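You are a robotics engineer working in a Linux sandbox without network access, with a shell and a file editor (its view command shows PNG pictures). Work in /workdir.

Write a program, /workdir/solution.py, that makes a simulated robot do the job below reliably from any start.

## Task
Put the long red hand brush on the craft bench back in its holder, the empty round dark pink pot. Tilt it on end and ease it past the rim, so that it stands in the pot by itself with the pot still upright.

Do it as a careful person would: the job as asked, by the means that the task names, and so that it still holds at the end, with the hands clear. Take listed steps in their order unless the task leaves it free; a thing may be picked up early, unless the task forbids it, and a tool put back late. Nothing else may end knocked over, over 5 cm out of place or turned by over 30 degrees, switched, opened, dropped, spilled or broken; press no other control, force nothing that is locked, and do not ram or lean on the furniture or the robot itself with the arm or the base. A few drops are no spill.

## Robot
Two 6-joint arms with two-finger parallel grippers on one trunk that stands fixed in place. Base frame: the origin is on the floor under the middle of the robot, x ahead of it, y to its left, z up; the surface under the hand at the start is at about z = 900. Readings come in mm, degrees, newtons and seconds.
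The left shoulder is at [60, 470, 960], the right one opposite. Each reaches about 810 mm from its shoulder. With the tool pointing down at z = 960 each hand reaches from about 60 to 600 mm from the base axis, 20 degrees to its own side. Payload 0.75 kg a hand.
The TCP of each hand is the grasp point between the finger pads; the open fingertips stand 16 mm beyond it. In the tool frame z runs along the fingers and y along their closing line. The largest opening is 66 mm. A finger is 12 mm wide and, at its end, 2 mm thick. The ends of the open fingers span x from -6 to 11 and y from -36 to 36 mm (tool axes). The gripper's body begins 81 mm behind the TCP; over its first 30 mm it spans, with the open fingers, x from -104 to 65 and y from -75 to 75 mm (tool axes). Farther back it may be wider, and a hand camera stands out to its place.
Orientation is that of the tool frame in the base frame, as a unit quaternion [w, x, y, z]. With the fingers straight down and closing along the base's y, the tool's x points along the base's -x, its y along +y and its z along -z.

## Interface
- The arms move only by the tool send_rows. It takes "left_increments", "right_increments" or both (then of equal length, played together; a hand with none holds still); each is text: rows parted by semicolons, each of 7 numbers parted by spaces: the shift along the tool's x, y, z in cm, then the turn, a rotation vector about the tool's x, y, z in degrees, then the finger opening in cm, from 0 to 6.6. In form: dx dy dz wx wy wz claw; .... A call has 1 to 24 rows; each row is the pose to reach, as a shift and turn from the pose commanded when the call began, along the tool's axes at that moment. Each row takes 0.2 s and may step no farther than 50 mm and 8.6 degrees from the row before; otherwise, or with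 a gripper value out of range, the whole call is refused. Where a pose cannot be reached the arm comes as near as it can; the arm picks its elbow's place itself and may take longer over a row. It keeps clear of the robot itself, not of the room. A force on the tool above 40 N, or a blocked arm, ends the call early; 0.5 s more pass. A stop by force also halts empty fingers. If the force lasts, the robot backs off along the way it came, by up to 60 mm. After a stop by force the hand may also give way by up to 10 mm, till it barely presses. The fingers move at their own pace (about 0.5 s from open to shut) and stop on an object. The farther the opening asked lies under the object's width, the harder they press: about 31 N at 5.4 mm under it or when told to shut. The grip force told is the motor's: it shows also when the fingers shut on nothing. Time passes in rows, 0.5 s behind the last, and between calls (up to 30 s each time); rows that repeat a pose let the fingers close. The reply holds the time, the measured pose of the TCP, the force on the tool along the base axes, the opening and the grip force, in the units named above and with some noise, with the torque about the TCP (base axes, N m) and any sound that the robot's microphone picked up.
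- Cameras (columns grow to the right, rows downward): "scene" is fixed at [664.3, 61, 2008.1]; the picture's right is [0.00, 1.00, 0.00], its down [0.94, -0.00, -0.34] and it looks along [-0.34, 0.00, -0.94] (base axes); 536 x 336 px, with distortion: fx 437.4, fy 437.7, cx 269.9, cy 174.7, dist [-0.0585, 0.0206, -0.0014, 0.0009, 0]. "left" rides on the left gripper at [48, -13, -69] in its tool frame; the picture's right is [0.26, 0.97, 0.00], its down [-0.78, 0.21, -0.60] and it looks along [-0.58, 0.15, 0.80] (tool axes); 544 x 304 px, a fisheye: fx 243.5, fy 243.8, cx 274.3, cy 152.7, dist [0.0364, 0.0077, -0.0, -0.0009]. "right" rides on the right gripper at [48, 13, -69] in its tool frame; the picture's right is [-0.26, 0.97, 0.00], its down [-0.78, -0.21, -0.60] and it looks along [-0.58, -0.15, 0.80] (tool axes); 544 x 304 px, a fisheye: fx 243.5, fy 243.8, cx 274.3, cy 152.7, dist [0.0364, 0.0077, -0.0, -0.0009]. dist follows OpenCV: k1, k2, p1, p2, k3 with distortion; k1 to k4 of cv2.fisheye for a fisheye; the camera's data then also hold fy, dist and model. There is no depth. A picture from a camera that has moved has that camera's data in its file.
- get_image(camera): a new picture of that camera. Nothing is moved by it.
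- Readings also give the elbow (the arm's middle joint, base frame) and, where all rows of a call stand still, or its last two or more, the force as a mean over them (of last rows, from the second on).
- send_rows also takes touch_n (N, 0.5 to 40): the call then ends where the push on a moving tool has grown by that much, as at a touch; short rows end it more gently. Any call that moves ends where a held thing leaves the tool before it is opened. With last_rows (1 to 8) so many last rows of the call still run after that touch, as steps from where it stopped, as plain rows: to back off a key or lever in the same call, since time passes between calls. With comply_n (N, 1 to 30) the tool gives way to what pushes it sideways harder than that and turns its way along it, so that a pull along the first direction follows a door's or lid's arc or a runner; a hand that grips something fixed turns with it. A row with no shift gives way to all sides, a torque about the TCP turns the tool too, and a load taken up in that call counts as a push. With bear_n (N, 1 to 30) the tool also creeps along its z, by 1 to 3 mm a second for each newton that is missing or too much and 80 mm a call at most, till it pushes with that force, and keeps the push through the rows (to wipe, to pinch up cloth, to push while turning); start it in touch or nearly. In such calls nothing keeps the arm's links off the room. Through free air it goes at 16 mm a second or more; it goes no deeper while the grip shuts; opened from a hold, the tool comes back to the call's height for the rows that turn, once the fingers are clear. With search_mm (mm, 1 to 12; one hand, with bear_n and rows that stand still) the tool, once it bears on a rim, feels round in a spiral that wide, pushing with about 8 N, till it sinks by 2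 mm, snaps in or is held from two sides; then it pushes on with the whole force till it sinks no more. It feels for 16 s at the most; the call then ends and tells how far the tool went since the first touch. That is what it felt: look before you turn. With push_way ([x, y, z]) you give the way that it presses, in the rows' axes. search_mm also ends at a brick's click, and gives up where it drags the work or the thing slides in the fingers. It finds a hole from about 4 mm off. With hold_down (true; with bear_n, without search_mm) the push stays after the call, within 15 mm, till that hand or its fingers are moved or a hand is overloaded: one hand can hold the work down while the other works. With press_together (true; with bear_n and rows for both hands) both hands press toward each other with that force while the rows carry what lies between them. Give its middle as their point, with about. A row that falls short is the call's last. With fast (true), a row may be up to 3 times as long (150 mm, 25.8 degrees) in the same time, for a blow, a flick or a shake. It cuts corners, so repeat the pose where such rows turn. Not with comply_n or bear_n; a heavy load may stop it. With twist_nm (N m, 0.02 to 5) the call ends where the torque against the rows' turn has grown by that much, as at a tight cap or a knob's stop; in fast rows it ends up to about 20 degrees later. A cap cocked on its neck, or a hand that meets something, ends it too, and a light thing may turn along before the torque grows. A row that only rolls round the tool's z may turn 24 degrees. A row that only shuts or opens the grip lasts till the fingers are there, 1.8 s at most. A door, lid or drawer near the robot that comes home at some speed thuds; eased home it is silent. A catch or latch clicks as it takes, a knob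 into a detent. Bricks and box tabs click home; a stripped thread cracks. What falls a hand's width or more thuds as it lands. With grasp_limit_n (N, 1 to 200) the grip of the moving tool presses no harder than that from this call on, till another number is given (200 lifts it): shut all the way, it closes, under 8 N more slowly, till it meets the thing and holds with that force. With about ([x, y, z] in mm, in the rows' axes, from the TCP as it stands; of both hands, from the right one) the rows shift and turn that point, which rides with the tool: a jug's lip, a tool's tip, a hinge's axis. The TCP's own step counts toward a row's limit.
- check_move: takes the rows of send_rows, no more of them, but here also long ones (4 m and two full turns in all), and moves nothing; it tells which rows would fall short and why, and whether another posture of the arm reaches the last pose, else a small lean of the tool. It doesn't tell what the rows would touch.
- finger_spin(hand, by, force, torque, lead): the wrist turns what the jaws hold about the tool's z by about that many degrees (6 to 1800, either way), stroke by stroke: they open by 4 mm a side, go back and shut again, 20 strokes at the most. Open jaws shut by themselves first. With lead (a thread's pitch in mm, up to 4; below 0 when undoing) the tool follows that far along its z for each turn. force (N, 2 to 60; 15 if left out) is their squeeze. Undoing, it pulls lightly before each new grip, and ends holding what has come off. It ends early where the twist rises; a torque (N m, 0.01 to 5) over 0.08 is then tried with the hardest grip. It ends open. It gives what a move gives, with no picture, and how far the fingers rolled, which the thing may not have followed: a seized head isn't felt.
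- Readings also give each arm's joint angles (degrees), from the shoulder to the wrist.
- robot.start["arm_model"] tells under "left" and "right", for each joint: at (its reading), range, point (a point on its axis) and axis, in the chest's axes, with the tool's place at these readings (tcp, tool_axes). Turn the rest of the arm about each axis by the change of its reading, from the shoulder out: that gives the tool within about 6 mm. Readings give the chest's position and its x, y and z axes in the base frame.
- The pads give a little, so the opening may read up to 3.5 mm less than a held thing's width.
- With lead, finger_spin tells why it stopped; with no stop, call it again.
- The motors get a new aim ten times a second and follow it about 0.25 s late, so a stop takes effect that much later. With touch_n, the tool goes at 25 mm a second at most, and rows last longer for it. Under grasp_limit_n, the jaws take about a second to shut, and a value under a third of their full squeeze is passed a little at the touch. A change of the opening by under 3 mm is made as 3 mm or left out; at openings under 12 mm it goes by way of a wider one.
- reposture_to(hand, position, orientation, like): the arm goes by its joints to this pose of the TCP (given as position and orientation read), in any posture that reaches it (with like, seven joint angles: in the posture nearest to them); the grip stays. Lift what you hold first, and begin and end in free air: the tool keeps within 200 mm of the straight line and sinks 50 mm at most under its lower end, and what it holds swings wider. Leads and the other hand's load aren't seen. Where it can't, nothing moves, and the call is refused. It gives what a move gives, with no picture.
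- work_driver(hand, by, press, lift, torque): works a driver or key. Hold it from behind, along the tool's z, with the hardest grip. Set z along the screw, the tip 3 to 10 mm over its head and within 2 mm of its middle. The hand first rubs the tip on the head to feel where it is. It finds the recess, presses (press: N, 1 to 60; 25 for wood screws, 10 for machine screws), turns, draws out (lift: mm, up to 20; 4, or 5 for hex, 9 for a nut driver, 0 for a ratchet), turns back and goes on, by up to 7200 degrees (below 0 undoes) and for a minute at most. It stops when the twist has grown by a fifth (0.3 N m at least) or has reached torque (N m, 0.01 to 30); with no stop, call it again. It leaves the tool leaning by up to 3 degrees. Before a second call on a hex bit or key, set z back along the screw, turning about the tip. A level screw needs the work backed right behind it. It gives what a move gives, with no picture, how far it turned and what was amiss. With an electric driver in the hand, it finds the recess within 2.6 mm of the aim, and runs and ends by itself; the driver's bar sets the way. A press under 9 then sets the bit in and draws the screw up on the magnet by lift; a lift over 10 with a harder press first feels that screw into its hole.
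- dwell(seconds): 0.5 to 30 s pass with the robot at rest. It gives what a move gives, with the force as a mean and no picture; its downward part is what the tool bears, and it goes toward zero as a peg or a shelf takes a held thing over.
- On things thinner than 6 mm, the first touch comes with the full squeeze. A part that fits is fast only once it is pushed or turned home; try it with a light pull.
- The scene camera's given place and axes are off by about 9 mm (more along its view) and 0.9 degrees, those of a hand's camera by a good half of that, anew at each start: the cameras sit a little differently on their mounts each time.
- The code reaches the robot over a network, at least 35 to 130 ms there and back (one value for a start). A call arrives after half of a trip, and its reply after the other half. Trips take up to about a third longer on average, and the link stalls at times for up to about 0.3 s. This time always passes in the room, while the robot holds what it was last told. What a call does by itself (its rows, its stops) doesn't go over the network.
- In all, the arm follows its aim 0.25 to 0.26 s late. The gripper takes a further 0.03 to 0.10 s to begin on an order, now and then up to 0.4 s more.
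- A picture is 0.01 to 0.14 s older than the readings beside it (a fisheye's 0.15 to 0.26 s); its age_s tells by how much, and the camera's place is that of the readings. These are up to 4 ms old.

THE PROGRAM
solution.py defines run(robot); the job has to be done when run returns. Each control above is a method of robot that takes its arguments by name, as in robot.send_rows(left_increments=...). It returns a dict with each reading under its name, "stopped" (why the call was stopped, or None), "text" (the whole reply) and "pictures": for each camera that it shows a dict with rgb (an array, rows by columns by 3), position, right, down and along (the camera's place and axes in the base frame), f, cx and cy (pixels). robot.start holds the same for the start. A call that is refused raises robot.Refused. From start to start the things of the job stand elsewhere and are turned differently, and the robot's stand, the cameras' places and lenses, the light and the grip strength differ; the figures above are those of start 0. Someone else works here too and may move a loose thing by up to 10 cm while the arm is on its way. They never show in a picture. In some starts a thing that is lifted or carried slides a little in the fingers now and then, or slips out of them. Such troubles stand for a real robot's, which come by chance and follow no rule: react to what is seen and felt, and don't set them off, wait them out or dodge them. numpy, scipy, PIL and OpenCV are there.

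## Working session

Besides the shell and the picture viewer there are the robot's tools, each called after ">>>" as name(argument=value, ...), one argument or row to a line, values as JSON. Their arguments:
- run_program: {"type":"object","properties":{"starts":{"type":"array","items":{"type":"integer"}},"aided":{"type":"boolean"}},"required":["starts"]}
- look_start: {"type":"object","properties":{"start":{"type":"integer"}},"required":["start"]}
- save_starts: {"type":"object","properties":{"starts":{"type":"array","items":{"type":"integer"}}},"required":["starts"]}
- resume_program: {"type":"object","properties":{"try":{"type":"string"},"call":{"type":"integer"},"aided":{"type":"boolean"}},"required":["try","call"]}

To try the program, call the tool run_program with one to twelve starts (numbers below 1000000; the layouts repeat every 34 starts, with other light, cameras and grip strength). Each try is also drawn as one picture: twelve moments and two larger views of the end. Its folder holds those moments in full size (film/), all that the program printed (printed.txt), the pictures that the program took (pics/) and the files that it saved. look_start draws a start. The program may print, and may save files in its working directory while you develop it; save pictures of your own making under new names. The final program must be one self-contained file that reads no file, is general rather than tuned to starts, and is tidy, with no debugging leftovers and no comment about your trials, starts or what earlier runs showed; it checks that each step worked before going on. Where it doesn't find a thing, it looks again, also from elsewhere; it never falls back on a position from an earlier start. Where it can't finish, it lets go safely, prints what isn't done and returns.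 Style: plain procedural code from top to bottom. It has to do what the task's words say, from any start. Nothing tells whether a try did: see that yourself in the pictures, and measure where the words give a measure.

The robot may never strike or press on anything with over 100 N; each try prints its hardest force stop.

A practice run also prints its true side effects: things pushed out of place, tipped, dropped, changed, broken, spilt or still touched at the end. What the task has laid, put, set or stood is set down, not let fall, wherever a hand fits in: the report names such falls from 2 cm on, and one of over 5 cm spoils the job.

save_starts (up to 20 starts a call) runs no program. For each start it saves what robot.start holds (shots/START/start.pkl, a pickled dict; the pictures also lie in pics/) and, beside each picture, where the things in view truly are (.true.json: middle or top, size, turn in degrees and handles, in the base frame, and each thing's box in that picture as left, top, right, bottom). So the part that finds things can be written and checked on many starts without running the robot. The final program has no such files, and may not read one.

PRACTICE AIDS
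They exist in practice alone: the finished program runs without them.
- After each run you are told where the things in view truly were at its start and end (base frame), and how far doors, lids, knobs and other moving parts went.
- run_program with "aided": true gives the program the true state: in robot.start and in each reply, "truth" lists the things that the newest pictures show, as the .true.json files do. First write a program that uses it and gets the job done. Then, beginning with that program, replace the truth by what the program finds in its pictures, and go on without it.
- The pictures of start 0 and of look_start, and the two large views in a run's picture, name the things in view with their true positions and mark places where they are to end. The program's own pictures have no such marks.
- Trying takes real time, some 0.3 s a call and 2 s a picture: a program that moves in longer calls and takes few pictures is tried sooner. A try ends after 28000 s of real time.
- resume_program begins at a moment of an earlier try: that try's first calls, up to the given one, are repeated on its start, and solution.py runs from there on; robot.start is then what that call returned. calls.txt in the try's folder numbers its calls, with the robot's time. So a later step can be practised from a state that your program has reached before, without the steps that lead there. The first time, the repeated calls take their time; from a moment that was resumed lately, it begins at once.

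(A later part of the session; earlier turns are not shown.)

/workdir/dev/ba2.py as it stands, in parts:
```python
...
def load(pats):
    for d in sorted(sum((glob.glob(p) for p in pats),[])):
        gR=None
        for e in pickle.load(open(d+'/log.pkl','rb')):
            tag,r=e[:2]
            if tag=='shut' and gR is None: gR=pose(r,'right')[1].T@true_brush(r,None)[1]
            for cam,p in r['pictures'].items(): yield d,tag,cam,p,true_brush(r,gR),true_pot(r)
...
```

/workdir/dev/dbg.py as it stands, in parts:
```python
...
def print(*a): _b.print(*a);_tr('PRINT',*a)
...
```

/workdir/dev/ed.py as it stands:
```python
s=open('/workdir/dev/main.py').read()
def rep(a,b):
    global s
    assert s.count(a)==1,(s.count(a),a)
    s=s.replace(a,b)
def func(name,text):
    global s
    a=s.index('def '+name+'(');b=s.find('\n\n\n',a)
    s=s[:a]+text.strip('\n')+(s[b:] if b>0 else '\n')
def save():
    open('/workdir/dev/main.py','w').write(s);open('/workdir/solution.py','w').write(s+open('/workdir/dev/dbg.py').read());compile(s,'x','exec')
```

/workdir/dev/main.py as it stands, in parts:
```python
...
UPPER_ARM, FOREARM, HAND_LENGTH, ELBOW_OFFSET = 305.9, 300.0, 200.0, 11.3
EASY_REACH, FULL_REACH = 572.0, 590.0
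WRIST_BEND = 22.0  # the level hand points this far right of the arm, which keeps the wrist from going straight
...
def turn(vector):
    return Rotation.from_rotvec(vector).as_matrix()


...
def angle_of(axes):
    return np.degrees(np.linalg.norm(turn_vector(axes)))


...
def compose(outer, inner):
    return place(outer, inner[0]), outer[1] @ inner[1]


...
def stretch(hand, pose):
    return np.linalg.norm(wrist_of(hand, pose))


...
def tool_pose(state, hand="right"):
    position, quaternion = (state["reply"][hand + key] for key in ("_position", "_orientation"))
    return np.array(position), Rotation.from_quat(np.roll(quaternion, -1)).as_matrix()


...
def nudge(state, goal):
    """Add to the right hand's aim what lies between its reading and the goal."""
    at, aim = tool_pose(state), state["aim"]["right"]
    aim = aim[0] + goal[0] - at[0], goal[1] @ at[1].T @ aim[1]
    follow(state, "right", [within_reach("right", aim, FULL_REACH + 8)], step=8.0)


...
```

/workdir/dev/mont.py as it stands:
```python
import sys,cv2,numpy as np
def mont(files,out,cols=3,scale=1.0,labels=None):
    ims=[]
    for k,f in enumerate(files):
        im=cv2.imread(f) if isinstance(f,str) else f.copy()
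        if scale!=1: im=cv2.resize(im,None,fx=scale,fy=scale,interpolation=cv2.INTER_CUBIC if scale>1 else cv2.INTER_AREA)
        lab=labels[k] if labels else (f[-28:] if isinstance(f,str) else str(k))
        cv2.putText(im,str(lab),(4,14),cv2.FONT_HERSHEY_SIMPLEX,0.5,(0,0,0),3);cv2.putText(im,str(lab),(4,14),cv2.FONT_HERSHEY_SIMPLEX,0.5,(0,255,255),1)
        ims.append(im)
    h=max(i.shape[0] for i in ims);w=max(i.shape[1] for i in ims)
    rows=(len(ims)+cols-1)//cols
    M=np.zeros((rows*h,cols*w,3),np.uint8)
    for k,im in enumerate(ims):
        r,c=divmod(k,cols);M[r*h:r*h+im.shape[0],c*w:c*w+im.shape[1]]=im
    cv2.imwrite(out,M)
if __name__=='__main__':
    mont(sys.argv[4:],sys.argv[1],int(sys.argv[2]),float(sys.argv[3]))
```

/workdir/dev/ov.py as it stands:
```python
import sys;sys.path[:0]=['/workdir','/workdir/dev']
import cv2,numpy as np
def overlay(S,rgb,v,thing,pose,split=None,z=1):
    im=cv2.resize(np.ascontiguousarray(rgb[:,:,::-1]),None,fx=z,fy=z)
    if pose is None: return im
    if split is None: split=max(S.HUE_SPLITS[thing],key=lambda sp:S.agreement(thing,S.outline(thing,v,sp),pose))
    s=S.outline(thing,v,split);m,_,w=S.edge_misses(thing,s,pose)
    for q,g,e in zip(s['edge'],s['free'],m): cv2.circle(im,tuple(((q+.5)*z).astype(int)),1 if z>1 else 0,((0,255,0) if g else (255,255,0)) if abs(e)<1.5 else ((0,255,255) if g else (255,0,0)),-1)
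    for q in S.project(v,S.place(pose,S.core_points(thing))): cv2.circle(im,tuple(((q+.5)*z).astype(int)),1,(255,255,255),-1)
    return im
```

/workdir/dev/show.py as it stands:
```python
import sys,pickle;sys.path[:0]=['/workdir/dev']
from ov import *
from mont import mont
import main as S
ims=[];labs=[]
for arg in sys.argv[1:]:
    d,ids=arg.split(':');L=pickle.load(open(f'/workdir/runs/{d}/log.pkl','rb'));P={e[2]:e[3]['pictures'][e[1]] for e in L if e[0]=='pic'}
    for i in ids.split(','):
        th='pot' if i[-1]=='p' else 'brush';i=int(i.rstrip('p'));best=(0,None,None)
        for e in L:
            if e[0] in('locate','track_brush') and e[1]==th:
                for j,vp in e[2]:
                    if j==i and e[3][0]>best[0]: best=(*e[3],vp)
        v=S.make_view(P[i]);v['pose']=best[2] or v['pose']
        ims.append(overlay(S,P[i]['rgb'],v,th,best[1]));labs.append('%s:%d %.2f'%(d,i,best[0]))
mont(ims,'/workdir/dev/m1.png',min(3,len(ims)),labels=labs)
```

```bash
cd /workdir/dev; cat > dist.py <<'EOF'
from acc import *
for d in sorted(sum((glob.glob('/workdir/runs/'+p) for p in sys.argv[1:]),[])):
    B=[];pot=None;M=[];G=[];st='';sc=[];F=0;ch=[];fin=0;ps=[]
    for e in pickle.load(open(d+'/log.pkl','rb')):
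        if e[0]=='enter': st=e[1];s=0
        if e[0]=='locate' and e[3][1] is not None:
            if e[1]=='brush': B.append(e[3][1])
            elif pot is None: pot=e[3][1][0]
        if e[0]=='track_brush':
            s=max(s,e[3][0])
            if st=='check_hold': ch.append(round(float(s),2))
            if st=='check_standing': fin=s
        if e[0]=='measure': M.append(e[1]);sc.append(int(s*100))
        if e[0]=='move':
            if e[2]['right_grip_force']>10: G.append(e[2]['right_finger_gap'])
            F=max(F,np.linalg.norm(e[2]['right_wrist_force']),np.linalg.norm(e[2]['left_wrist_force']))
    if not M: print(d[14:],'no measure');continue
    print(d[14:],'dB %2.0f %2.0f'%(np.linalg.norm(B[0][0]-B[1][0]),angle_of(B[0][1].T@B[1][1])),'dP %2.0f'%np.linalg.norm(M[-1][0]-pot),'gap',min(G),max(G),'x',[round(m[1][0][0]) for m in M[:7]],'sc',sc[:7],ch[:2],'%.2f F%.0f'%(fin,F))
EOF
python3 dist.py '01[23]_*'
```

```text
012_start40 dB 19  3 dP 23 gap 35.3 36.0 x [1, -3, 15, 11, 12, 12, 9] sc [56, 51, 44, 31, 29, 30, 32] [0.38, 0.35] 0.40 F38
012_start41 dB 32  2 dP 24 gap 35.5 35.6 x [-12, -14, -8, -8] sc [49, 43, 56, 35] [0.24] 0.38 F30
012_start42 dB 19  4 dP 25 gap 35.6 35.6 x [-1, -3, 0, 0] sc [53, 54, 54, 37] [0.35] 0.49 F29
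012_start43 dB 11  2 dP 22 gap 35.6 35.6 x [-4, -2, -3, -4] sc [56, 58, 58, 38] [0.28] 0.49 F27
012_start44 dB 23  5 dP 10 gap 33.0 33.0 x [5, -1, 2, 6, 1] sc [51, 61, 55, 45, 33] [0.33] 0.46 F31
012_start45 dB 15  3 dP 29 gap 35.7 35.7 x [0, -2, 5, 6] sc [55, 53, 54, 32] [0.36] 0.43 F29
012_start46 dB 18  1 dP  1 gap 29.9 31.9 x [9, 12, 19, 18] sc [56, 52, 50, 38] [0.31] 0.49 F23
012_start47 dB 22  5 dP 15 gap 34.0 34.7 x [0, -3, -3, 0, -5] sc [54, 62, 61, 50, 34] [0.38] 0.44 F30
012_start48 dB 14  4 dP  1 gap 35.6 35.6 x [-12, -16, -9, -6] sc [62, 63, 57, 34] [0.3] 0.47 F24
012_start49 dB 31  2 dP 22 gap 33.2 33.2 x [-1, 3, 6, 3] sc [51, 56, 51, 31] [0.29] 0.40 F24
012_start50 dB 22  3 dP  1 gap 35.8 36.0 x [-3, -7, -3, -4, -6] sc [56, 52, 59, 50, 33] [0.31] 0.45 F34
012_start51 dB 12  5 dP 21 gap 33.2 33.2 x [-7, -6, -10, -7] sc [59, 59, 50, 29] [0.33] 0.48 F34
013_start52 dB 16  3 dP  2 gap 35.6 35.6 x [-8, -5, -3, -3] sc [62, 58, 55, 36] [0.32] 0.44 F33
013_start53 dB 32  2 dP 39 gap 34.6 34.6 x [1, -5, -1, 5, 3] sc [51, 53, 55, 48, 32] [0.29] 0.42 F25
013_start54 dB 11  2 dP 17 gap 35.6 35.6 x [-7, -10, -6, 2, -2] sc [49, 57, 58, 52, 36] [0.36] 0.44 F24
013_start55 dB 17  1 dP 34 gap 35.5 35.8 x [-7, -1, 2, 2] sc [43, 53, 45, 32] [0.31] 0.37 F18
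013_start56 dB 25  3 dP 23 gap 33.7 34.0 x [0, 3, 5, 6] sc [56, 61, 50, 33] [0.34] 0.44 F25
013_start57 dB 29  7 dP 21 gap 35.6 36.0 x [-2, -3, 2, -5] sc [58, 63, 51, 37] [0.35] 0.49 F33
013_start58 dB 22  3 dP 27 gap 33.0 33.0 x [0, 2, 3, 4] sc [51, 58, 49, 29] [0.28] 0.44 F29
013_start59 dB 27  4 dP  5 gap 35.5 35.8 x [2, 1, 2, 11, 13] sc [56, 62, 64, 56, 36] [0.29] 0.47 F29
013_start60 dB 27  2 dP 15 gap 35.6 35.6 x [1, 1, 7, -2] sc [59, 61, 54, 29] [0.31, 0.3] 0.42 F30
013_start61 dB 18  2 dP  2 gap 35.7 35.7 x [-5, -2, 9, 14] sc [63, 67, 60, 34] [0.3] 0.47 F28
013_start62 dB 21  1 dP 15 gap 35.5 35.5 x [-13, -13, -9, -13] sc [62, 58, 53, 36] [0.35] 0.47 F34
013_start63 dB 13  1 dP 27 gap 32.3 32.5 x [16, 18, 20, 15] sc [55, 58, 53, 39] [0.3] 0.47 F34
```

View /workdir/runs/013_start62/film.png

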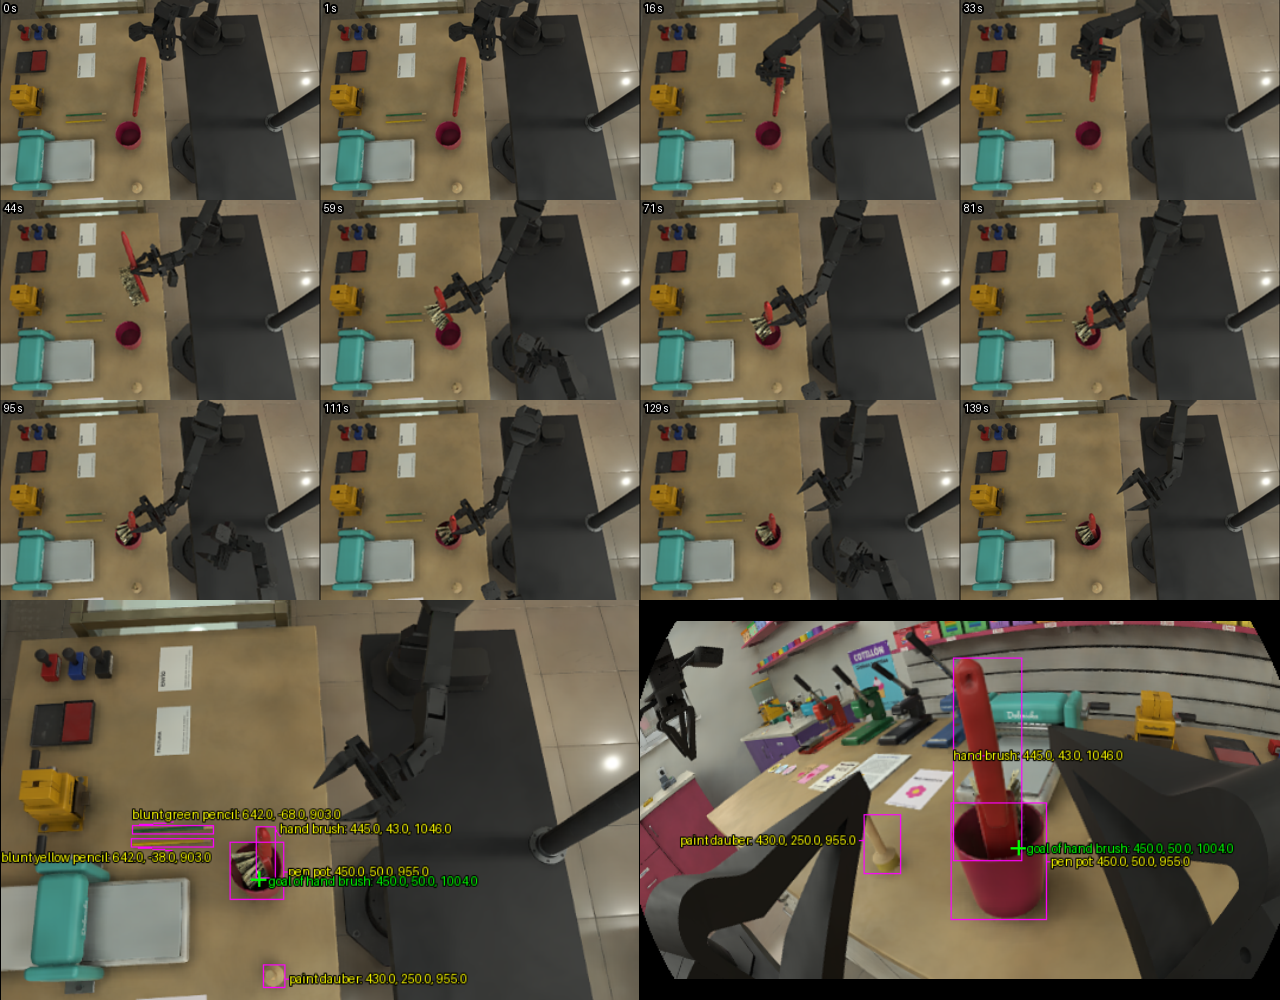

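```bash
cd /workdir/dev; cat > force.py <<'EOF'
from acc import *
R=[]
for d in sorted(sum((glob.glob('/workdir/runs/'+p) for p in sys.argv[1:]),[])):
    st='';best={}
    for e in pickle.load(open(d+'/log.pkl','rb')):
        if e[0]=='enter': st=e[1]
        if e[0]=='move':
            h='left' if 'left_increments' in e[1] else 'right';r=e[2];F=np.linalg.norm(r[h+'_wrist_force'])
            if F>best.get((st,h),(0,))[0]: best[st,h]=(round(float(F)),d[14:],st,h,r['time'],round(stretch(h,tool_pose({'reply':r},h))),r[h+'_wrist_force'],np.delete(r[h+'_joint angles'],2).round().astype(int).tolist())
    R+=best.values()
for x in sorted(R,reverse=True)[:22]: print(*x)
print(*max(x for x in R if x[3]=='left'))
EOF
python3 force.py '01[0123]_*'
```

```text
38 012_start40 sink right 153.6 499 [-4.7, -9.7, 36.1] [64, 34, 80, -124, 40, -50]
35 011_start16 let_go right 927.4 591 [-30.0, -13.4, -11.7] [25, 42, 37, 4, 113, -153]
35 010_start23 pick_up right 78.7 590 [27.6, 17.5, 12.9] [31, 35, 38, 0, 109, -52]
34 013_start63 pick_up right 9.4 589 [-26.5, -14.2, -15.2] [28, 33, 38, 0, 109, -86]
34 013_start62 turn_on_end right 33.2 580 [-20.5, -18.0, -19.9] [41, 23, 45, 0, 109, 139]
34 012_start51 turn_on_end right 36.4 590 [-22.7, -16.1, -19.8] [35, 28, 37, 0, 113, -25]
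34 012_start50 turn_on_end right 36.4 588 [-23.1, -14.7, -20.8] [33, 27, 39, 0, 112, -170]
34 011_start33 pick_up right 32.9 574 [26.1, 21.8, 4.0] [40, 40, 49, -12, 76, -141]
34 011_start16 turn_on_end right 835.6 584 [-25.9, -12.6, -17.5] [27, 29, 42, 0, 106, -148]
33 013_start57 pick_up right 28.8 578 [-25.7, -17.8, -11.7] [34, 39, 46, 0, 95, -53]
33 013_start52 turn_on_end right 32.3 590 [-16.4, -21.0, -18.9] [51, 28, 38, 0, 114, 126]
33 012_start40 check_hold right 670.5 587 [-24.5, -8.9, -20.6] [22, 25, 40, -1, 117, -69]
33 010_start16 turn_on_end right 132.8 589 [-25.1, -11.4, -18.1] [24, 31, 38, 0, 109, -162]
32 010_start33 pick_up right 249.9 586 [-29.0, -10.9, -8.8] [22, 43, 41, 0, 96, -133]
31 012_start44 turn_on_end right 29.6 589 [-18.1, -17.7, -18.1] [43, 28, 38, 0, 112, 2]
31 012_start40 turn_on_end right 31.8 577 [-24.7, -4.9, -18.8] [15, 22, 47, 0, 108, -62]
31 011_start23 pick_up right 21.4 568 [24.7, 17.9, 5.6] [35, 38, 52, 0, 89, -53]
31 011_start16 pick_up right 809.5 570 [26.6, 13.0, 8.3] [24, 31, 51, 0, 100, -154]
31 010_start26 pick_up right 15.0 578 [20.5, 22.4, 5.7] [45, 40, 46, 5, 94, -68]
31 010_start10 turn_on_end right 26.1 589 [-18.9, -17.1, -17.2] [44, 28, 38, 0, 110, 2]
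30 013_start60 pick_up right 16.4 575 [20.7, 20.8, 6.2] [44, 39, 48, 10, 91, -69]
30 012_start47 pick_up right 8.5 590 [-24.2, -11.6, -12.7] [25, 33, 38, -1, 110, -72]
19 013_start59 check_standing left 158.4 494 [-11.5, -1.5, -15.0] [0, -16, 82, 0, 114, 0]
```

```bash
cd /workdir && python3 - <<'EOF'
import sys;sys.path.insert(0,'dev')
from ed import *
rep("572.0, 590.0","572.0, 583.0")
rep("FULL_REACH + 8","FULL_REACH + 10")
save()
EOF
cp dev/main.py dev/main_v2.py
cat > dev/hook.py <<'EOF'

import random as _rd
_H={'done':False,'n':0,'stage':_rd.choice(STAGES)}
def HOOK(s,k):
    ent=[e[1] for e in _LOG if e[0]=='enter']
    if _H['done'] or 'right_increments' not in k or 'turn_on_end' not in ent: return k
    _H['n']+=1;st=_H['stage']
    go={'lift':_H['n']==1,'turn':_H['n']==2,'end':ent[-1]=='check_hold','hover':ent[-1]=='measure','in':ent.count('sink')>=2 and ent.count('measure')>=3}[st]
    if not go: return k
    rows=[r.split() for r in k['right_increments'].split(';')];j=_rd.randrange(min(len(rows),16))
    txt=lambda R:'; '.join(' '.join(r) for r in R)
    R=rows[:j+1]+[rows[j][:6]+['5.0']]*3+[rows[j]]*3
    r=s.r.send_rows(right_increments=txt(R));s.calls+=1;_H['done']=True;print('DROP',st,j,len(rows),r['right_position'])
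    _H['fake']=True
    return {'right_increments':'0 0 0 0 0 0 0'}
_fo=follow
def follow(state,hand,*a,**k):
    try: return _fo(state,hand,*a,**k)
    finally:
        if _H.pop('fake',0): state['aim']['right']=compose(_H['aim'],_H['row'])
EOF
python3 - <<'EOF'
s=open('/workdir/dev/hook.py').read()
s=s.replace("    _H['fake']=True\n","    _H['fake']=True;v=np.array(rows[j],float);_H['row']=(v[:3]*10,turn(np.radians(v[3:6])));_H['aim']=_H['state']['aim']['right']\n").replace("    try: return _fo","    _H['state']=state\n    try: return _fo")
open('/workdir/dev/hook.py','w').write(s)
EOF
(cat dev/main.py dev/dbg.py; echo "STAGES=['lift','lift','turn','turn','end','hover','in']"; cat dev/hook.py) > solution.py
```

```text
(no output)
```

>>> run_program(
  starts=[0,1,5,6,7,9,12,17,18,21],
  aided=true,
)

```text
start 0: the program ran to its end; ended at 178 s after 113 calls; force stops 0; side effects: none; picture: runs/014_start0/film.png
truly, at the start (base frame, mm): hand brush middle [442.0, -303.0, 939.0], turned 58.0 degrees; pen pot middle [450.0, 50.0, 955.0], turned 180.0 degrees; paint dauber middle [430.0, 250.0, 955.0], turned 180.0 degrees
truly, at the end (base frame, mm): hand brush middle [441.0, 49.0, 1046.0], turned -144.0 degrees; pen pot middle [450.0, 50.0, 955.0], turned -180.0 degrees; paint dauber middle [430.0, 250.0, 955.0], turned 180.0 degrees; blunt yellow pencil middle [642.0, -38.0, 903.0], turned -90.0 degrees; blunt green pencil middle [642.0, -68.0, 903.0], turned -90.0 degrees
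truly, parts that move: stamp drawer slides from 0 (shut) to 396 (open) mm: 0 at the start, 0 to 0 on the way, 0 at the end; embossing mill bed slides from 0 (shut) to 220 (open) mm: 0 at the start, 0 to 0 on the way, 0 at the end; embossing mill crank turns from 0 (shut) to 720 (open) degrees: 0 at the start, 0 to 0 on the way, 0 at the end
DROP lift 2 12 [438.0, -299.8, 1014.2]
Trouble: the brush slipped out of the fingers
Done: the brush stands in the pot.

start 1: the program ran to its end; ended at 315 s after 146 calls; force stops 0; side effects: none; picture: runs/014_start1/film.png
truly, at the start (base frame, mm): hand brush middle [376.0, -222.0, 939.0], turned 3.0 degrees; pen pot middle [400.0, 100.0, 955.0], turned -180.0 degrees; paint dauber middle [380.0, 300.0, 955.0], turned 180.0 degrees; wedding card middle [585.0, 380.0, 900.0], turned -89.0 degrees; lecture notes middle [610.0, 575.0, 903.0], turned -90.0 degrees
truly, at the end (base frame, mm): hand brush middle [349.0, -152.0, 930.0], turned 11.0 degrees; pen pot middle [400.0, 100.0, 955.0], turned -180.0 degrees; paint dauber middle [380.0, 300.0, 955.0], turned 180.0 degrees; blunt green pencil middle [593.0, -18.0, 903.0], turned -90.0 degrees; invoice card middle [600.0, -260.0, 900.0], turned -90.0 degrees; blunt yellow pencil middle [593.0, 12.0, 903.0], turned -90.0 degrees; wedding card middle [585.0, 380.0, 900.0], turned -89.0 degrees; lecture notes middle [610.0, 575.0, 903.0], turned -90.0 degrees; parcel label middle [600.0, -430.0, 900.0], turned -90.0 degrees; stamp drawer middle [481.0, -300.0, 696.0], slid to 0.0 (shut 0.0, open 396.0)
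truly, parts that move: stamp drawer slides from 0 (shut) to 396 (open) mm: 0 at the start, 0 to 0 on the way, 0 at the end
DROP lift 7 12 [370.2, -218.9, 1068.8]
Trouble: the brush slipped out of the fingers
Trouble: the brush is not under the hand
Trouble: the brush is not under the hand
Trouble: the brush lies out of reach
Trouble: the brush is not under the hand
Trouble: the brush lies out of reach
Trouble: the brush is not under the hand
Trouble: the brush is not under the hand
Not done: the brush does not stand in the pot.

start 5: the program ran to its end; ended at 141 s after 87 calls; force stops 0; side effects: none; picture: runs/014_start5/film.png
truly, at the start (base frame, mm): hand brush middle [417.0, -217.0, 939.0], turned -83.0 degrees; pen pot middle [500.0, 50.0, 955.0], turned -180.0 degrees; paint dauber middle [480.0, 250.0, 955.0], turned 180.0 degrees
truly, at the end (base frame, mm): hand brush middle [504.0, 44.0, 1044.0], turned -160.0 degrees; pen pot middle [496.0, 43.0, 955.0], turned -176.0 degrees; paint dauber middle [480.0, 250.0, 955.0], turned 180.0 degrees
truly, parts that move: stamp drawer slides from 0 (shut) to 396 (open) mm: 0 at the start, 0 to 0 on the way, 0 at the end; embossing mill bed slides from 0 (shut) to 220 (open) mm: 0 at the start, 0 to 0 on the way, 0 at the end
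DROP in 0 1 [464.5, 52.9, 1186.8]
Trouble: the brush slipped out of the fingers
Done: the brush stands in the pot.

start 6: the program ran to its end; ended at 202 s after 114 calls; force stops 0; side effects: none; picture: runs/014_start6/film.png
truly, at the start (base frame, mm): hand brush middle [508.0, -346.0, 939.0], turned 79.0 degrees; pen pot middle [450.0, 100.0, 955.0], turned -180.0 degrees; paint dauber middle [430.0, 300.0, 955.0], turned 180.0 degrees
truly, at the end (base frame, mm): hand brush middle [457.0, 103.0, 1046.0], turned 35.0 degrees; pen pot middle [450.0, 100.0, 955.0], turned 180.0 degrees; paint dauber middle [430.0, 300.0, 955.0], turned 180.0 degrees; blunt yellow pencil middle [643.0, 12.0, 903.0], turned -90.0 degrees; blunt green pencil middle [643.0, -18.0, 903.0], turned -90.0 degrees; wedding card middle [635.0, 380.0, 900.0], turned -89.0 degrees
truly, parts that move: stamp drawer slides from 0 (shut) to 396 (open) mm: 0 at the start, 0 to 0 on the way, 0 at the end; sharpener crank turns from 0 (shut) to 360 (open) degrees: 0 at the start, 0 to 0 on the way, 0 at the end; shavings tray slides from 0 (shut) to 70 (open) mm: 0 at the start, 0 to 0 on the way, 0 at the end; embossing mill bed slides from 0 (shut) to 220 (open) mm: 0 at the start, 0 to 0 on the way, 0 at the end; embossing mill crank turns from 0 (shut) to 720 (open) degrees: 0 at the start, 0 to 0 on the way, 0 at the end
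DROP lift 11 12 [508.8, -353.4, 1122.4]
Trouble: the brush slipped out of the fingers
Done: the brush stands in the pot.

start 7: the program ran to its end; ended at 296 s after 136 calls; force stops 0; side effects: none; picture: runs/014_start7/film.png
truly, at the start (base frame, mm): hand brush middle [409.0, -201.0, 939.0], turned -154.0 degrees; pen pot middle [400.0, 150.0, 955.0], turned 180.0 degrees; paint dauber middle [380.0, 350.0, 955.0], turned 180.0 degrees; wedding card middle [585.0, 430.0, 900.0], turned -89.0 degrees
truly, at the end (base frame, mm): hand brush middle [468.0, -65.0, 930.0], turned -171.0 degrees; pen pot middle [400.0, 150.0, 955.0], turned 180.0 degrees; invoice card middle [600.0, -210.0, 900.0], turned -90.0 degrees; paint dauber middle [380.0, 350.0, 955.0], turned 180.0 degrees; blunt green pencil middle [593.0, 32.0, 903.0], turned -90.0 degrees; blunt yellow pencil middle [593.0, 62.0, 903.0], turned -90.0 degrees; parcel label middle [600.0, -380.0, 900.0], turned -90.0 degrees; wedding card middle [585.0, 430.0, 900.0], turned -89.0 degrees; stamp drawer middle [481.0, -250.0, 696.0], slid to 0.0 (shut 0.0, open 396.0); lecture notes middle [610.0, 625.0, 903.0], turned -90.0 degrees; embossing mill bed middle [660.0, 230.0, 935.0], slid to 0.0 (shut 0.0, open 220.0)
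truly, parts that move: stamp drawer slides from 0 (shut) to 396 (open) mm: 0 at the start, 0 to 0 on the way, 0 at the end; shavings tray slides from 0 (shut) to 70 (open) mm: 0 at the start, 0 to 0 on the way, 0 at the end; embossing mill bed slides from 0 (shut) to 220 (open) mm: 0 at the start, 0 to 0 on the way, 0 at the end; embossing mill crank turns from 0 (shut) to 720 (open) degrees: 0 at the start, 0 to 0 on the way, 0 at the end; sharpener crank turns from 0 (shut) to 360 (open) degrees: 0 at the start, 0 to 0 on the way, 0 at the end
DROP lift 6 12 [412.4, -206.9, 1063.5]
Trouble: the brush slipped out of the fingers
Trouble: the brush is not under the hand
Trouble: the brush is not under the hand
Trouble: the brush is not under the hand
Trouble: the brush is not under the hand
Trouble: the brush is not under the hand
Trouble: the brush is not under the hand
Trouble: the brush is not under the hand
Not done: the brush does not stand in the pot.

start 9: the program ran to its end; ended at 172 s after 116 calls; force stops 0; side effects: none; picture: runs/014_start9/film.png
truly, at the start (base frame, mm): hand brush middle [491.0, -336.0, 939.0], turned 76.0 degrees; pen pot middle [450.0, 50.0, 955.0], turned 180.0 degrees; paint dauber middle [430.0, 250.0, 955.0], turned 180.0 degrees
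truly, at the end (base frame, mm): hand brush middle [443.0, 46.0, 1046.0], turned -148.0 degrees; pen pot middle [450.0, 50.0, 955.0], turned -180.0 degrees; paint dauber middle [430.0, 250.0, 955.0], turned 180.0 degrees; blunt yellow pencil middle [642.0, -38.0, 903.0], turned -90.0 degrees; blunt green pencil middle [642.0, -68.0, 903.0], turned -90.0 degrees
truly, parts that move: stamp drawer slides from 0 (shut) to 396 (open) mm: 0 at the start, 0 to 0 on the way, 0 at the end; sharpener crank turns from 0 (shut) to 360 (open) degrees: 0 at the start, 0 to 0 on the way, 0 at the end; shavings tray slides from 0 (shut) to 70 (open) mm: 0 at the start, 0 to 0 on the way, 0 at the end; embossing mill bed slides from 0 (shut) to 220 (open) mm: 0 at the start, 0 to 0 on the way, 0 at the end; embossing mill crank turns from 0 (shut) to 720 (open) degrees: 0 at the start, 0 to 0 on the way, 0 at the end
DROP lift 11 12 [487.1, -334.2, 1127.1]
Trouble: the brush slipped out of the fingers
Done: the brush stands in the pot.

start 12: the program ran to its end; ended at 207 s after 137 calls; force stops 0; side effects: none; picture: runs/014_start12/film.png
truly, at the start (base frame, mm): hand brush middle [377.0, -229.0, 939.0], turned 58.0 degrees; pen pot middle [450.0, 50.0, 955.0], turned -180.0 degrees; paint dauber middle [430.0, 250.0, 955.0], turned 180.0 degrees
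truly, at the end (base frame, mm): hand brush middle [446.0, 60.0, 1046.0], turned 144.0 degrees; pen pot middle [450.0, 50.0, 955.0], turned -180.0 degrees; paint dauber middle [430.0, 250.0, 955.0], turned 180.0 degrees; blunt yellow pencil middle [643.0, -38.0, 903.0], turned -90.0 degrees; blunt green pencil middle [643.0, -68.0, 903.0], turned -90.0 degrees
truly, parts that move: stamp drawer slides from 0 (shut) to 396 (open) mm: 0 at the start, 0 to 0 on the way, 0 at the end; embossing mill bed slides from 0 (shut) to 220 (open) mm: 0 at the start, 0 to 0 on the way, 0 at the end; embossing mill crank turns from 0 (shut) to 720 (open) degrees: 0 at the start, 0 to 0 on the way, 0 at the end
DROP turn 4 24 [408.4, -251.9, 1128.8]
Trouble: the brush slipped out of the fingers
Done: the brush stands in the pot.

start 17: the program ran to its end; ended at 329 s after 207 calls; force stops 0; side effects: none; picture: runs/014_start17/film.png
truly, at the start (base frame, mm): hand brush middle [448.0, -192.0, 939.0], turned 62.0 degrees; pen pot middle [500.0, 150.0, 955.0], turned 180.0 degrees; paint dauber middle [480.0, 350.0, 955.0], turned 180.0 degrees
truly, at the end (base frame, mm): hand brush middle [490.0, 141.0, 1044.0], turned 35.0 degrees; pen pot middle [496.0, 143.0, 955.0], turned 180.0 degrees; paint dauber middle [480.0, 350.0, 955.0], turned 180.0 degrees; blunt yellow pencil middle [693.0, 62.0, 903.0], turned -90.0 degrees; blunt green pencil middle [693.0, 32.0, 903.0], turned -90.0 degrees
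truly, parts that move: stamp drawer slides from 0 (shut) to 396 (open) mm: 0 at the start, 0 to 0 on the way, 0 at the end; embossing mill bed slides from 0 (shut) to 220 (open) mm: 0 at the start, 0 to 0 on the way, 0 at the end; embossing mill crank turns from 0 (shut) to 720 (open) degrees: 0 at the start, 0 to 0 on the way, 0 at the end
DROP lift 11 12 [443.6, -210.8, 1124.9]
Trouble: the brush slipped out of the fingers
Trouble: the right arm was stopped: stopped in row 6 (right hand): the held thing left the tool; the commanded pose is now the measured one
Trouble: the brush slipped out of the fingers
Done: the brush stands in the pot.

start 18: the program ran to its end; ended at 204 s after 131 calls; force stops 0; side effects: none; picture: runs/014_start18/film.png
truly, at the start (base frame, mm): hand brush middle [359.0, -105.0, 939.0], turned -77.0 degrees; pen pot middle [400.0, 100.0, 955.0], turned 180.0 degrees; paint dauber middle [380.0, 300.0, 955.0], turned 180.0 degrees; wedding card middle [585.0, 380.0, 900.0], turned -89.0 degrees; lecture notes middle [610.0, 575.0, 903.0], turned -90.0 degrees
truly, at the end (base frame, mm): hand brush middle [396.0, 94.0, 1046.0], turned -161.0 degrees; pen pot middle [400.0, 100.0, 955.0], turned -180.0 degrees; paint dauber middle [380.0, 300.0, 955.0], turned 180.0 degrees; wedding card middle [585.0, 380.0, 900.0], turned -89.0 degrees; blunt yellow pencil middle [593.0, 12.0, 903.0], turned -90.0 degrees; blunt green pencil middle [592.0, -18.0, 903.0], turned -90.0 degrees; lecture notes middle [610.0, 575.0, 903.0], turned -90.0 degrees
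truly, parts that move: embossing mill bed slides from 0 (shut) to 220 (open) mm: 0 at the start, 0 to 0 on the way, 0 at the end; stamp drawer slides from 0 (shut) to 396 (open) mm: 0 at the start, 0 to 0 on the way, 0 at the end; shavings tray slides from 0 (shut) to 70 (open) mm: 0 at the start, 0 to 0 on the way, 0 at the end; embossing mill crank turns from 0 (shut) to 720 (open) degrees: 0 at the start, 0 to 0 on the way, 0 at the end; sharpener crank turns from 0 (shut) to 360 (open) degrees: 0 at the start, 0 to 0 on the way, 0 at the end
DROP turn 8 24 [391.7, -154.7, 1118.2]
Trouble: the brush slipped out of the fingers
Done: the brush stands in the pot.

start 21: the program ran to its end; ended at 195 s after 125 calls; force stops 0; side effects: none; picture: runs/014_start21/film.png
truly, at the start (base frame, mm): hand brush middle [329.0, -359.0, 939.0], turned 78.0 degrees; pen pot middle [400.0, 50.0, 955.0], turned 180.0 degrees; paint dauber middle [380.0, 250.0, 955.0], turned 180.0 degrees; invoice card middle [600.0, -310.0, 900.0], turned -90.0 degrees; lecture notes middle [610.0, 525.0, 903.0], turned -90.0 degrees; wedding card middle [585.0, 330.0, 900.0], turned -89.0 degrees
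truly, at the end (base frame, mm): hand brush middle [393.0, 44.0, 1046.0], turned -142.0 degrees; pen pot middle [398.0, 44.0, 955.0], turned 178.0 degrees; paint dauber middle [380.0, 250.0, 955.0], turned 180.0 degrees; lecture notes middle [610.0, 525.0, 903.0], turned -90.0 degrees; wedding card middle [585.0, 330.0, 900.0], turned -89.0 degrees
truly, parts that move: stamp drawer slides from 0 (shut) to 396 (open) mm: 0 at the start, 0 to 0 on the way, 0 at the end; embossing mill bed slides from 0 (shut) to 220 (open) mm: 0 at the start, 0 to 0 on the way, 0 at the end
DROP hover 3 4 [373.3, 46.2, 1167.3]
Done: the brush stands in the pot.
```

```bash
cd /workdir && for s in 1 7; do grep 'pic \|brush\|grip' runs/014_start$s/trace.txt | awk '/slipped/{f=1} f' | head -26 | cut -c1-70 | grep -v 'pot' | paste - - ; done; python3 dev/hand.py 014_start17 014_start21 014_start6 014_start12| cut -c1-140
```

```text
  37.9 PRINT Trouble: the brush slipped out of the fingers	  44.5 pic 6 scene
  44.5 pic 7 scene	  44.5 < locate brush 0.60 [338, -162, 970][11, 0, 180]
  44.5 pic 8 right	  44.5 < locate brush 0.28 [458, 203, 977][66, -1, -180]
  56.5 pic 9 scene	  56.5 < locate brush 0.63 [338, -162, 970][11, 0, 180]
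  56.5 pic 10 right	  56.5 < locate brush 0.21 [846, -162, 905][65, 1, 90]
  66.0 pic 11 scene	  66.0 < locate brush 0.65 [339, -162, 971][11, 0, 180]
  66.0 pic 12 right	  66.0 < locate brush 0.73 [335, -133, 969][12, 0, -180]
  74.4 pic 13 scene	  74.4 < locate brush 0.63 [338, -162, 970][11, 0, 180]
  74.4 pic 14 right	  74.4 < locate brush 0.36 [470, -108, 972][11, 0, -180]
  74.4 < choose_grip  [0, 0, 46][180, 0, 180] True	  82.5 pic 15 right
  82.5 < locate brush 0.13 [358, 96, 985][-92, 3, -179]	  82.5 < track_brush  0.38 [340, -138, 971][12, 0, -180]
  82.5 < choose_grip  [0, 0, 46][180, 0, 180] True	  84.3 pic 16 right
  84.3 < locate brush 0.19 [341, -148, 965][11, 0, 180]	  84.3 < track_brush  0.13 [341, -148, 966][11, 0, 180]
  36.6 PRINT Trouble: the brush slipped out of the fingers	  43.2 pic 5 scene
  43.2 pic 6 scene	  43.2 < locate brush 0.72 [480, -114, 920][8, 0, -91]
  43.2 pic 7 right	  43.2 < locate brush 0.18 [485, -137, 919][9, -1, -90]
  56.5 pic 8 scene	  56.5 < locate brush 0.73 [480, -114, 920][8, 0, -91]
  56.5 pic 9 right	  56.5 < locate brush 0.63 [665, -108, 915][11, 0, -90]
  66.0 pic 10 scene	  66.0 < locate brush 0.73 [479, -114, 920][8, 0, -91]
  66.0 pic 11 right	  66.0 < locate brush 0.45 [484, -89, 978][-174, 2, 179]
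  72.9 pic 12 scene	  72.9 < locate brush 0.72 [464, -117, 918][8, 1, -91]
  72.9 pic 13 right	  72.9 < locate brush 0.58 [480, -30, 921][-172, 1, -89]
  72.9 < choose_grip  [-34, 1, 59][180, 3, 180] True	  82.1 pic 14 right
  82.1 < locate brush 0.00 None	  82.1 < track_brush  0.07 [480, -127, 919][9, 1, -91]
  82.1 PRINT Trouble: the brush is not under the hand	  84.7 pic 15 scene
  84.7 pic 16 scene	  84.7 < locate brush 0.72 [479, -114, 920][8, 0, -91]
/workdir/runs/014_start12
    1   0.8              gap 66.0 F 0.1 inhand   B [377.0, -229.0, 939.0] 0 P [450.  50. 955.]
   20  29.5 pick_up      gap 34.8 F 25.0 inhand [-6.1 -1.6 11.1] piv -0.2 B [376.0, -228.0, 939.0] 0 P [450.  50. 955.]
   26  40.6 turn_on_end  gap 0.0 F 17.4 inhand [ -1.1  58.8 206.3] piv -26.0 B [438.0, -278.0, 918.0] 90 P [450.  50. 955.]
   27  42.0 let_go       gap 10.0 F 0.1 inhand [ -1.8  58.3 206.5] piv -26.0 B [438.0, -278.0, 918.0] 90 P [450.  50. 955.]
   28  43.5 let_go       gap 66.0 F 0.0 inhand   B [438.0, -278.0, 918.0] 90 P [450.  50. 955.]
   46  81.6 pick_up      gap 21.5 F 25.1 inhand [-50.1  18.2   5. ] piv -15.9 B [439.0, -278.0, 918.0] 91 P [450.  50. 955.]
   51  93.0 turn_on_end  gap 21.5 F 25.3 inhand [-51.   33.1  11.2] piv -16.2 B [382.0, -55.0, 1196.0] 85 P [450.  50. 955.]
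   54  97.7 check_hold   gap 21.5 F 24.6 inhand [-55.2  31.7   9.6] piv -17.3 B [452.0, 48.0, 1192.0] 89 P [450.  50. 955.]
   76 128.6 sink         gap 21.5 F 24.8 inhand [-51.2  33.6  12.1] piv -15.4 B [446.0, 53.0, 1140.0] 89 P [450.  50. 955.]
  127 184.8 let_go       gap 31.5 F 0.0 inhand [-46.3  32.5  15.8] piv -16.1 B [446.0, 60.0, 1046.0] 90 P [450.  50. 955.]
  128 186.2 let_go       gap 65.5 F 0.0 inhand   B [446.0, 60.0, 1046.0] 90 P [450.  50. 955.]
/workdir/runs/014_start17
    1   0.8              gap 66.0 F 0.0 inhand   B [448.0, -192.0, 939.0] 0 P [500. 150. 955.]
   19  26.9 pick_up      gap 35.1 F 33.1 inhand [-11.5   3.2  13.4] piv 0.0 B [453.0, -193.0, 939.0] 2 P [500. 150. 955.]
   24  36.6 turn_on_end  gap 0.0 F 25.9 inhand [  40.8 -103.7  196.3] piv -26.9 B [521.0, -294.0, 930.0] 177 P [500. 150. 955.]
   25  38.4 let_go       gap 9.9 F 0.1 inhand [  41.1 -102.9  196.3] piv -26.8 B [521.0, -294.0, 930.0] 177 P [500. 150. 955.]
   26  40.5 let_go       gap 66.0 F 0.0 inhand   B [521.0, -294.0, 930.0] 177 P [500. 150. 955.]
   51  77.5 pick_up      gap 35.4 F 32.7 inhand [-11.5   2.3  -3.4] piv -29.4 B [523.0, -297.0, 931.0] 177 P [500. 150. 955.]
   56  84.2 turn_on_end  gap 35.4 F 32.9 inhand [-13.5   2.6  -1.7] piv -24.4 B [526.0, -296.0, 1085.0] 174 P [500. 150. 955.]
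   57  89.7 turn_on_end  gap 35.4 F 32.7 inhand [-27.4  -7.5  -1.9] piv -20.6 B [441.0, 35.0, 1190.0] 84 P [500. 150. 955.]
   61  95.5 check_hold   gap 21.6 F 33.6 inhand [-75.   -6.1  -9.4] piv -31.9 B [448.0, 93.0, 1150.0] 85 P [500. 150. 955.]
   65 100.3 back_out     gap 21.6 F 33.0 inhand [-71.7  -7.   -7.2] piv -30.7 B [416.0, 52.0, 1163.0] 99 P [495. 141. 955.]
   67 107.3 check_hold   gap 21.6 F 33.5 inhand [-73.9   4.4   6.3] piv -24.1 B [508.0, -264.0, 1091.0] 163 P [495. 141. 955.]
   69 113.0 check_hold   gap 21.6 F 32.4 inhand [-71.9   3.4  -3.3] piv -31.4 B [536.0, -273.0, 952.0] 168 P [495. 141. 955.]
   70 114.0 check_hold   gap 21.6 F 32.9 inhand [-70.8   3.9  -7. ] piv -35.0 B [532.0, -274.0, 946.0] 170 P [495. 141. 955.]
   72 115.7 sink         gap 21.6 F 32.3 inhand [-69.1   3.7 -11.3] piv -38.6 B [532.0, -274.0, 938.0] 174 P [495. 141. 955.]
   74 117.4 sink         gap 21.6 F 33.3 inhand [-68.2   3.1 -15.1] piv -41.5 B [533.0, -275.0, 931.0] 177 P [495. 141. 955.]
   78 121.7 let_go       gap 31.5 F 0.0 inhand [-68.9   3.9 -16.8] piv -40.7 B [532.0, -275.0, 930.0] 177 P [495. 141. 955.]
   79 123.5 let_go       gap 65.4 F 0.1 inhand   B [532.0, -275.0, 930.0] 177 P [495. 141. 955.]
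  110 174.2 pick_up      gap 35.7 F 32.3 inhand [-14.1   2.7  -2.7] piv -29.0 B [537.0, -280.0, 930.0] 177 P [495. 141. 955.]
  115 181.9 turn_on_end  gap 0.0 F 25.0 inhand [ 18.5  -4.8 130.2] piv -27.1 B [516.0, -306.0, 930.0] 177 P [495. 141. 955.]
  116 183.8 let_go       gap 9.9 F 0.1 inhand [ 18.8  -4.7 129.9] piv -27.1 B [516.0, -306.0, 930.0] 177 P [495. 141. 955.]
  117 185.8 let_go       gap 66.0 F 0.0 inhand   B [516.0, -306.0, 930.0] 177 P [495. 141. 955.]
  135 213.9 pick_up      gap 35.4 F 33.7 inhand [-11.3   2.1  -2. ] piv -28.3 B [520.0, -310.0, 930.0] 177 P [495. 141. 955.]
  141 226.8 turn_on_end  gap 35.4 F 33.0 inhand [-14.7  -7.8  -5.7] piv -24.6 B [428.0, 24.0, 1203.0] 87 P [495. 141. 955.]
  186 290.2 sink         gap 35.4 F 33.0 inhand [-16.9  -5.   -5.2] piv -25.3 B [495.0, 136.0, 1056.0] 83 P [496. 143. 955.]
  197 305.4 let_go       gap 45.6 F 0.2 inhand   B [491.0, 140.0, 1044.0] 82 P [496. 143. 955.]
  198 306.9 let_go       gap 65.7 F 0.0 inhand   B [490.0, 141.0, 1044.0] 82 P [496. 143. 955.]
/workdir/runs/014_start21
    1   0.8              gap 66.0 F 0.0 inhand   B [329.0, -359.0, 939.0] 0 P [400.  50. 955.]
   17  27.3 pick_up      gap 35.4 F 32.5 inhand [-0.7 -3.  13.3] piv -0.3 B [327.0, -359.0, 939.0] 0 P [400.  50. 955.]
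   21  37.4 turn_on_end  gap 35.4 F 32.9 inhand [-0.8  9.9 22.9] piv -1.3 B [344.0, -61.0, 1212.0] 90 P [400.  50. 955.]
   29  56.2 measure      gap 17.8 F 32.5 inhand [-121.5   10.1   18.2] piv -0.5 B [395.0, 51.0, 1046.0] 90 P [400.  50. 955.]
   38  74.4 measure      gap 17.6 F 33.1 inhand [-125.6   12.6   16.1] piv -1.5 B [397.0, 39.0, 1108.0] 89 P [399.  48. 955.]
   39  75.4 measure      gap 17.6 F 33.0 inhand [-125.4   13.2   16.1] piv -1.8 B [399.0, 41.0, 1096.0] 87 P [398.  46. 955.]
   47  91.8 measure      gap 17.6 F 33.2 inhand [-127.5   13.    14.8] piv -2.1 B [394.0, 45.0, 1115.0] 87 P [398.  44. 955.]
   65 111.4 sink         gap 17.6 F 32.9 inhand [-123.6   13.2   16.5] piv -1.5 B [391.0, 41.0, 1104.0] 91 P [398.  44. 955.]
   67 114.4 sink         gap 17.6 F 32.6 inhand [-128.    13.9   15.1] piv -2.2 B [391.0, 36.0, 1156.0] 90 P [398.  44. 955.]
   79 128.7 sink         gap 17.6 F 33.3 inhand [-124.5   13.2   17. ] piv -1.5 B [392.0, 44.0, 1108.0] 91 P [398.  44. 955.]
  109 161.7 sink         gap 17.6 F 32.9 inhand [-121.    12.    17.6] piv -1.0 B [390.0, 43.0, 1046.0] 91 P [398.  44. 955.]
  116 172.6 let_go       gap 27.7 F 0.0 inhand [-120.3   11.8   21.7] piv -1.8 B [393.0, 44.0, 1046.0] 90 P [398.  44. 955.]
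  117 174.0 let_go       gap 65.8 F 0.0 inhand   B [393.0, 44.0, 1046.0] 90 P [398.  44. 955.]
/workdir/runs/014_start6
    1   0.8              gap 65.9 F 0.0 inhand   B [508.0, -346.0, 939.0] 0 P [450. 100. 955.]
   21  30.0 pick_up      gap 33.9 F 25.9 inhand [-6.6  1.1 10.9] piv 0.0 B [511.0, -346.0, 939.0] 0 P [450. 100. 955.]
   25  38.7 turn_on_end  gap 0.0 F 20.2 inhand [ -7.4  64.6 190.2] piv -27.0 B [456.0, -330.0, 930.0] 177 P [450. 100. 955.]
   26  40.5 let_go       gap 10.1 F 0.0 inhand [ -7.5  64.  190.4] piv -27.1 B [456.0, -330.0, 930.0] 177 P [450. 100. 955.]
   27  42.5 let_go       gap 65.9 F 0.0 inhand   B [456.0, -330.0, 930.0] 177 P [450. 100. 955.]
   50  93.3 pick_up      gap 35.9 F 25.8 inhand [-7.8  0.9 -5.6] piv -28.4 B [460.0, -331.0, 930.0] 177 P [450. 100. 955.]
   55 105.4 turn_on_end  gap 35.9 F 25.8 inhand [ -6.1 -13.1 -12.2] piv -28.0 B [367.0, 1.0, 1208.0] 88 P [450. 100. 955.]
   95 164.9 sink         gap 35.9 F 25.7 inhand [ -9.7 -10.5 -12. ] piv -28.7 B [455.0, 103.0, 1048.0] 90 P [450. 100. 955.]
  104 178.1 let_go       gap 45.6 F 0.1 inhand   B [457.0, 103.0, 1046.0] 90 P [450. 100. 955.]
  105 179.5 let_go       gap 65.5 F 0.1 inhand   B [457.0, 103.0, 1046.0] 90 P [450. 100. 955.]
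```

```bash
cd /workdir && python3 dev/show.py 014_start1:13,15,16 014_start7:8,14,11
```

```text
(no output)
```

View /workdir/dev/m1.png

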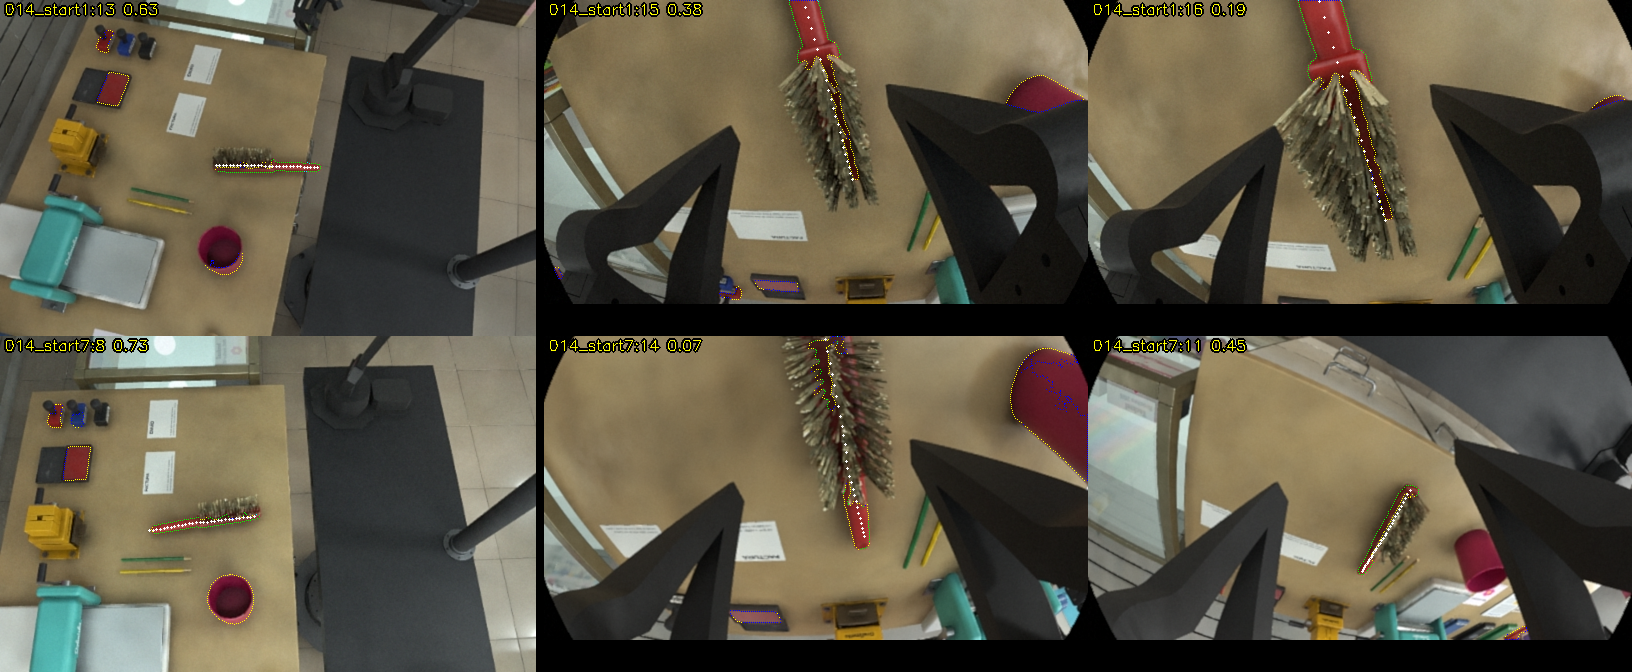

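```bash
cd /workdir/dev && cat > t2.py <<'EOF'
from acc import *
from mont import mont
ims=[]
for d,i in [('014_start7',8),('014_start7',14),('014_start1',16),('012_start49',1),('011_start16',81),('014_start12',7),('012_start49',2),('014_start6',7),('011_start16',79)]:
    p=[e[3]['pictures'][e[1]] for e in pickle.load(open(f'/workdir/runs/{d}/log.pkl','rb')) if e[0]=='pic'][i]
    red=cv2.GaussianBlur(p['rgb'][...,0].astype(np.float32),(0,0),0.7);m=cv2.GaussianBlur(red,(0,0),2)
    r=cv2.GaussianBlur(abs(red-m),(0,0),2)/(m+20)
    im=p['rgb'][...,::-1].copy()//2;im[r>0.015,0]=255;im[r>0.03,1]=255;ims.append(cv2.resize(im,None,fx=0.8,fy=0.8))
h=max(i.shape[0] for i in ims);w=max(i.shape[1] for i in ims)
ims=[np.pad(i,((0,h-i.shape[0]),(0,w-i.shape[1]),(0,0))) for i in ims]
cv2.imwrite('m1.png',np.vstack([np.hstack(ims[k:k+3]) for k in(0,3,6)]))
EOF
python3 t2.py
```

```text
(no output)
```

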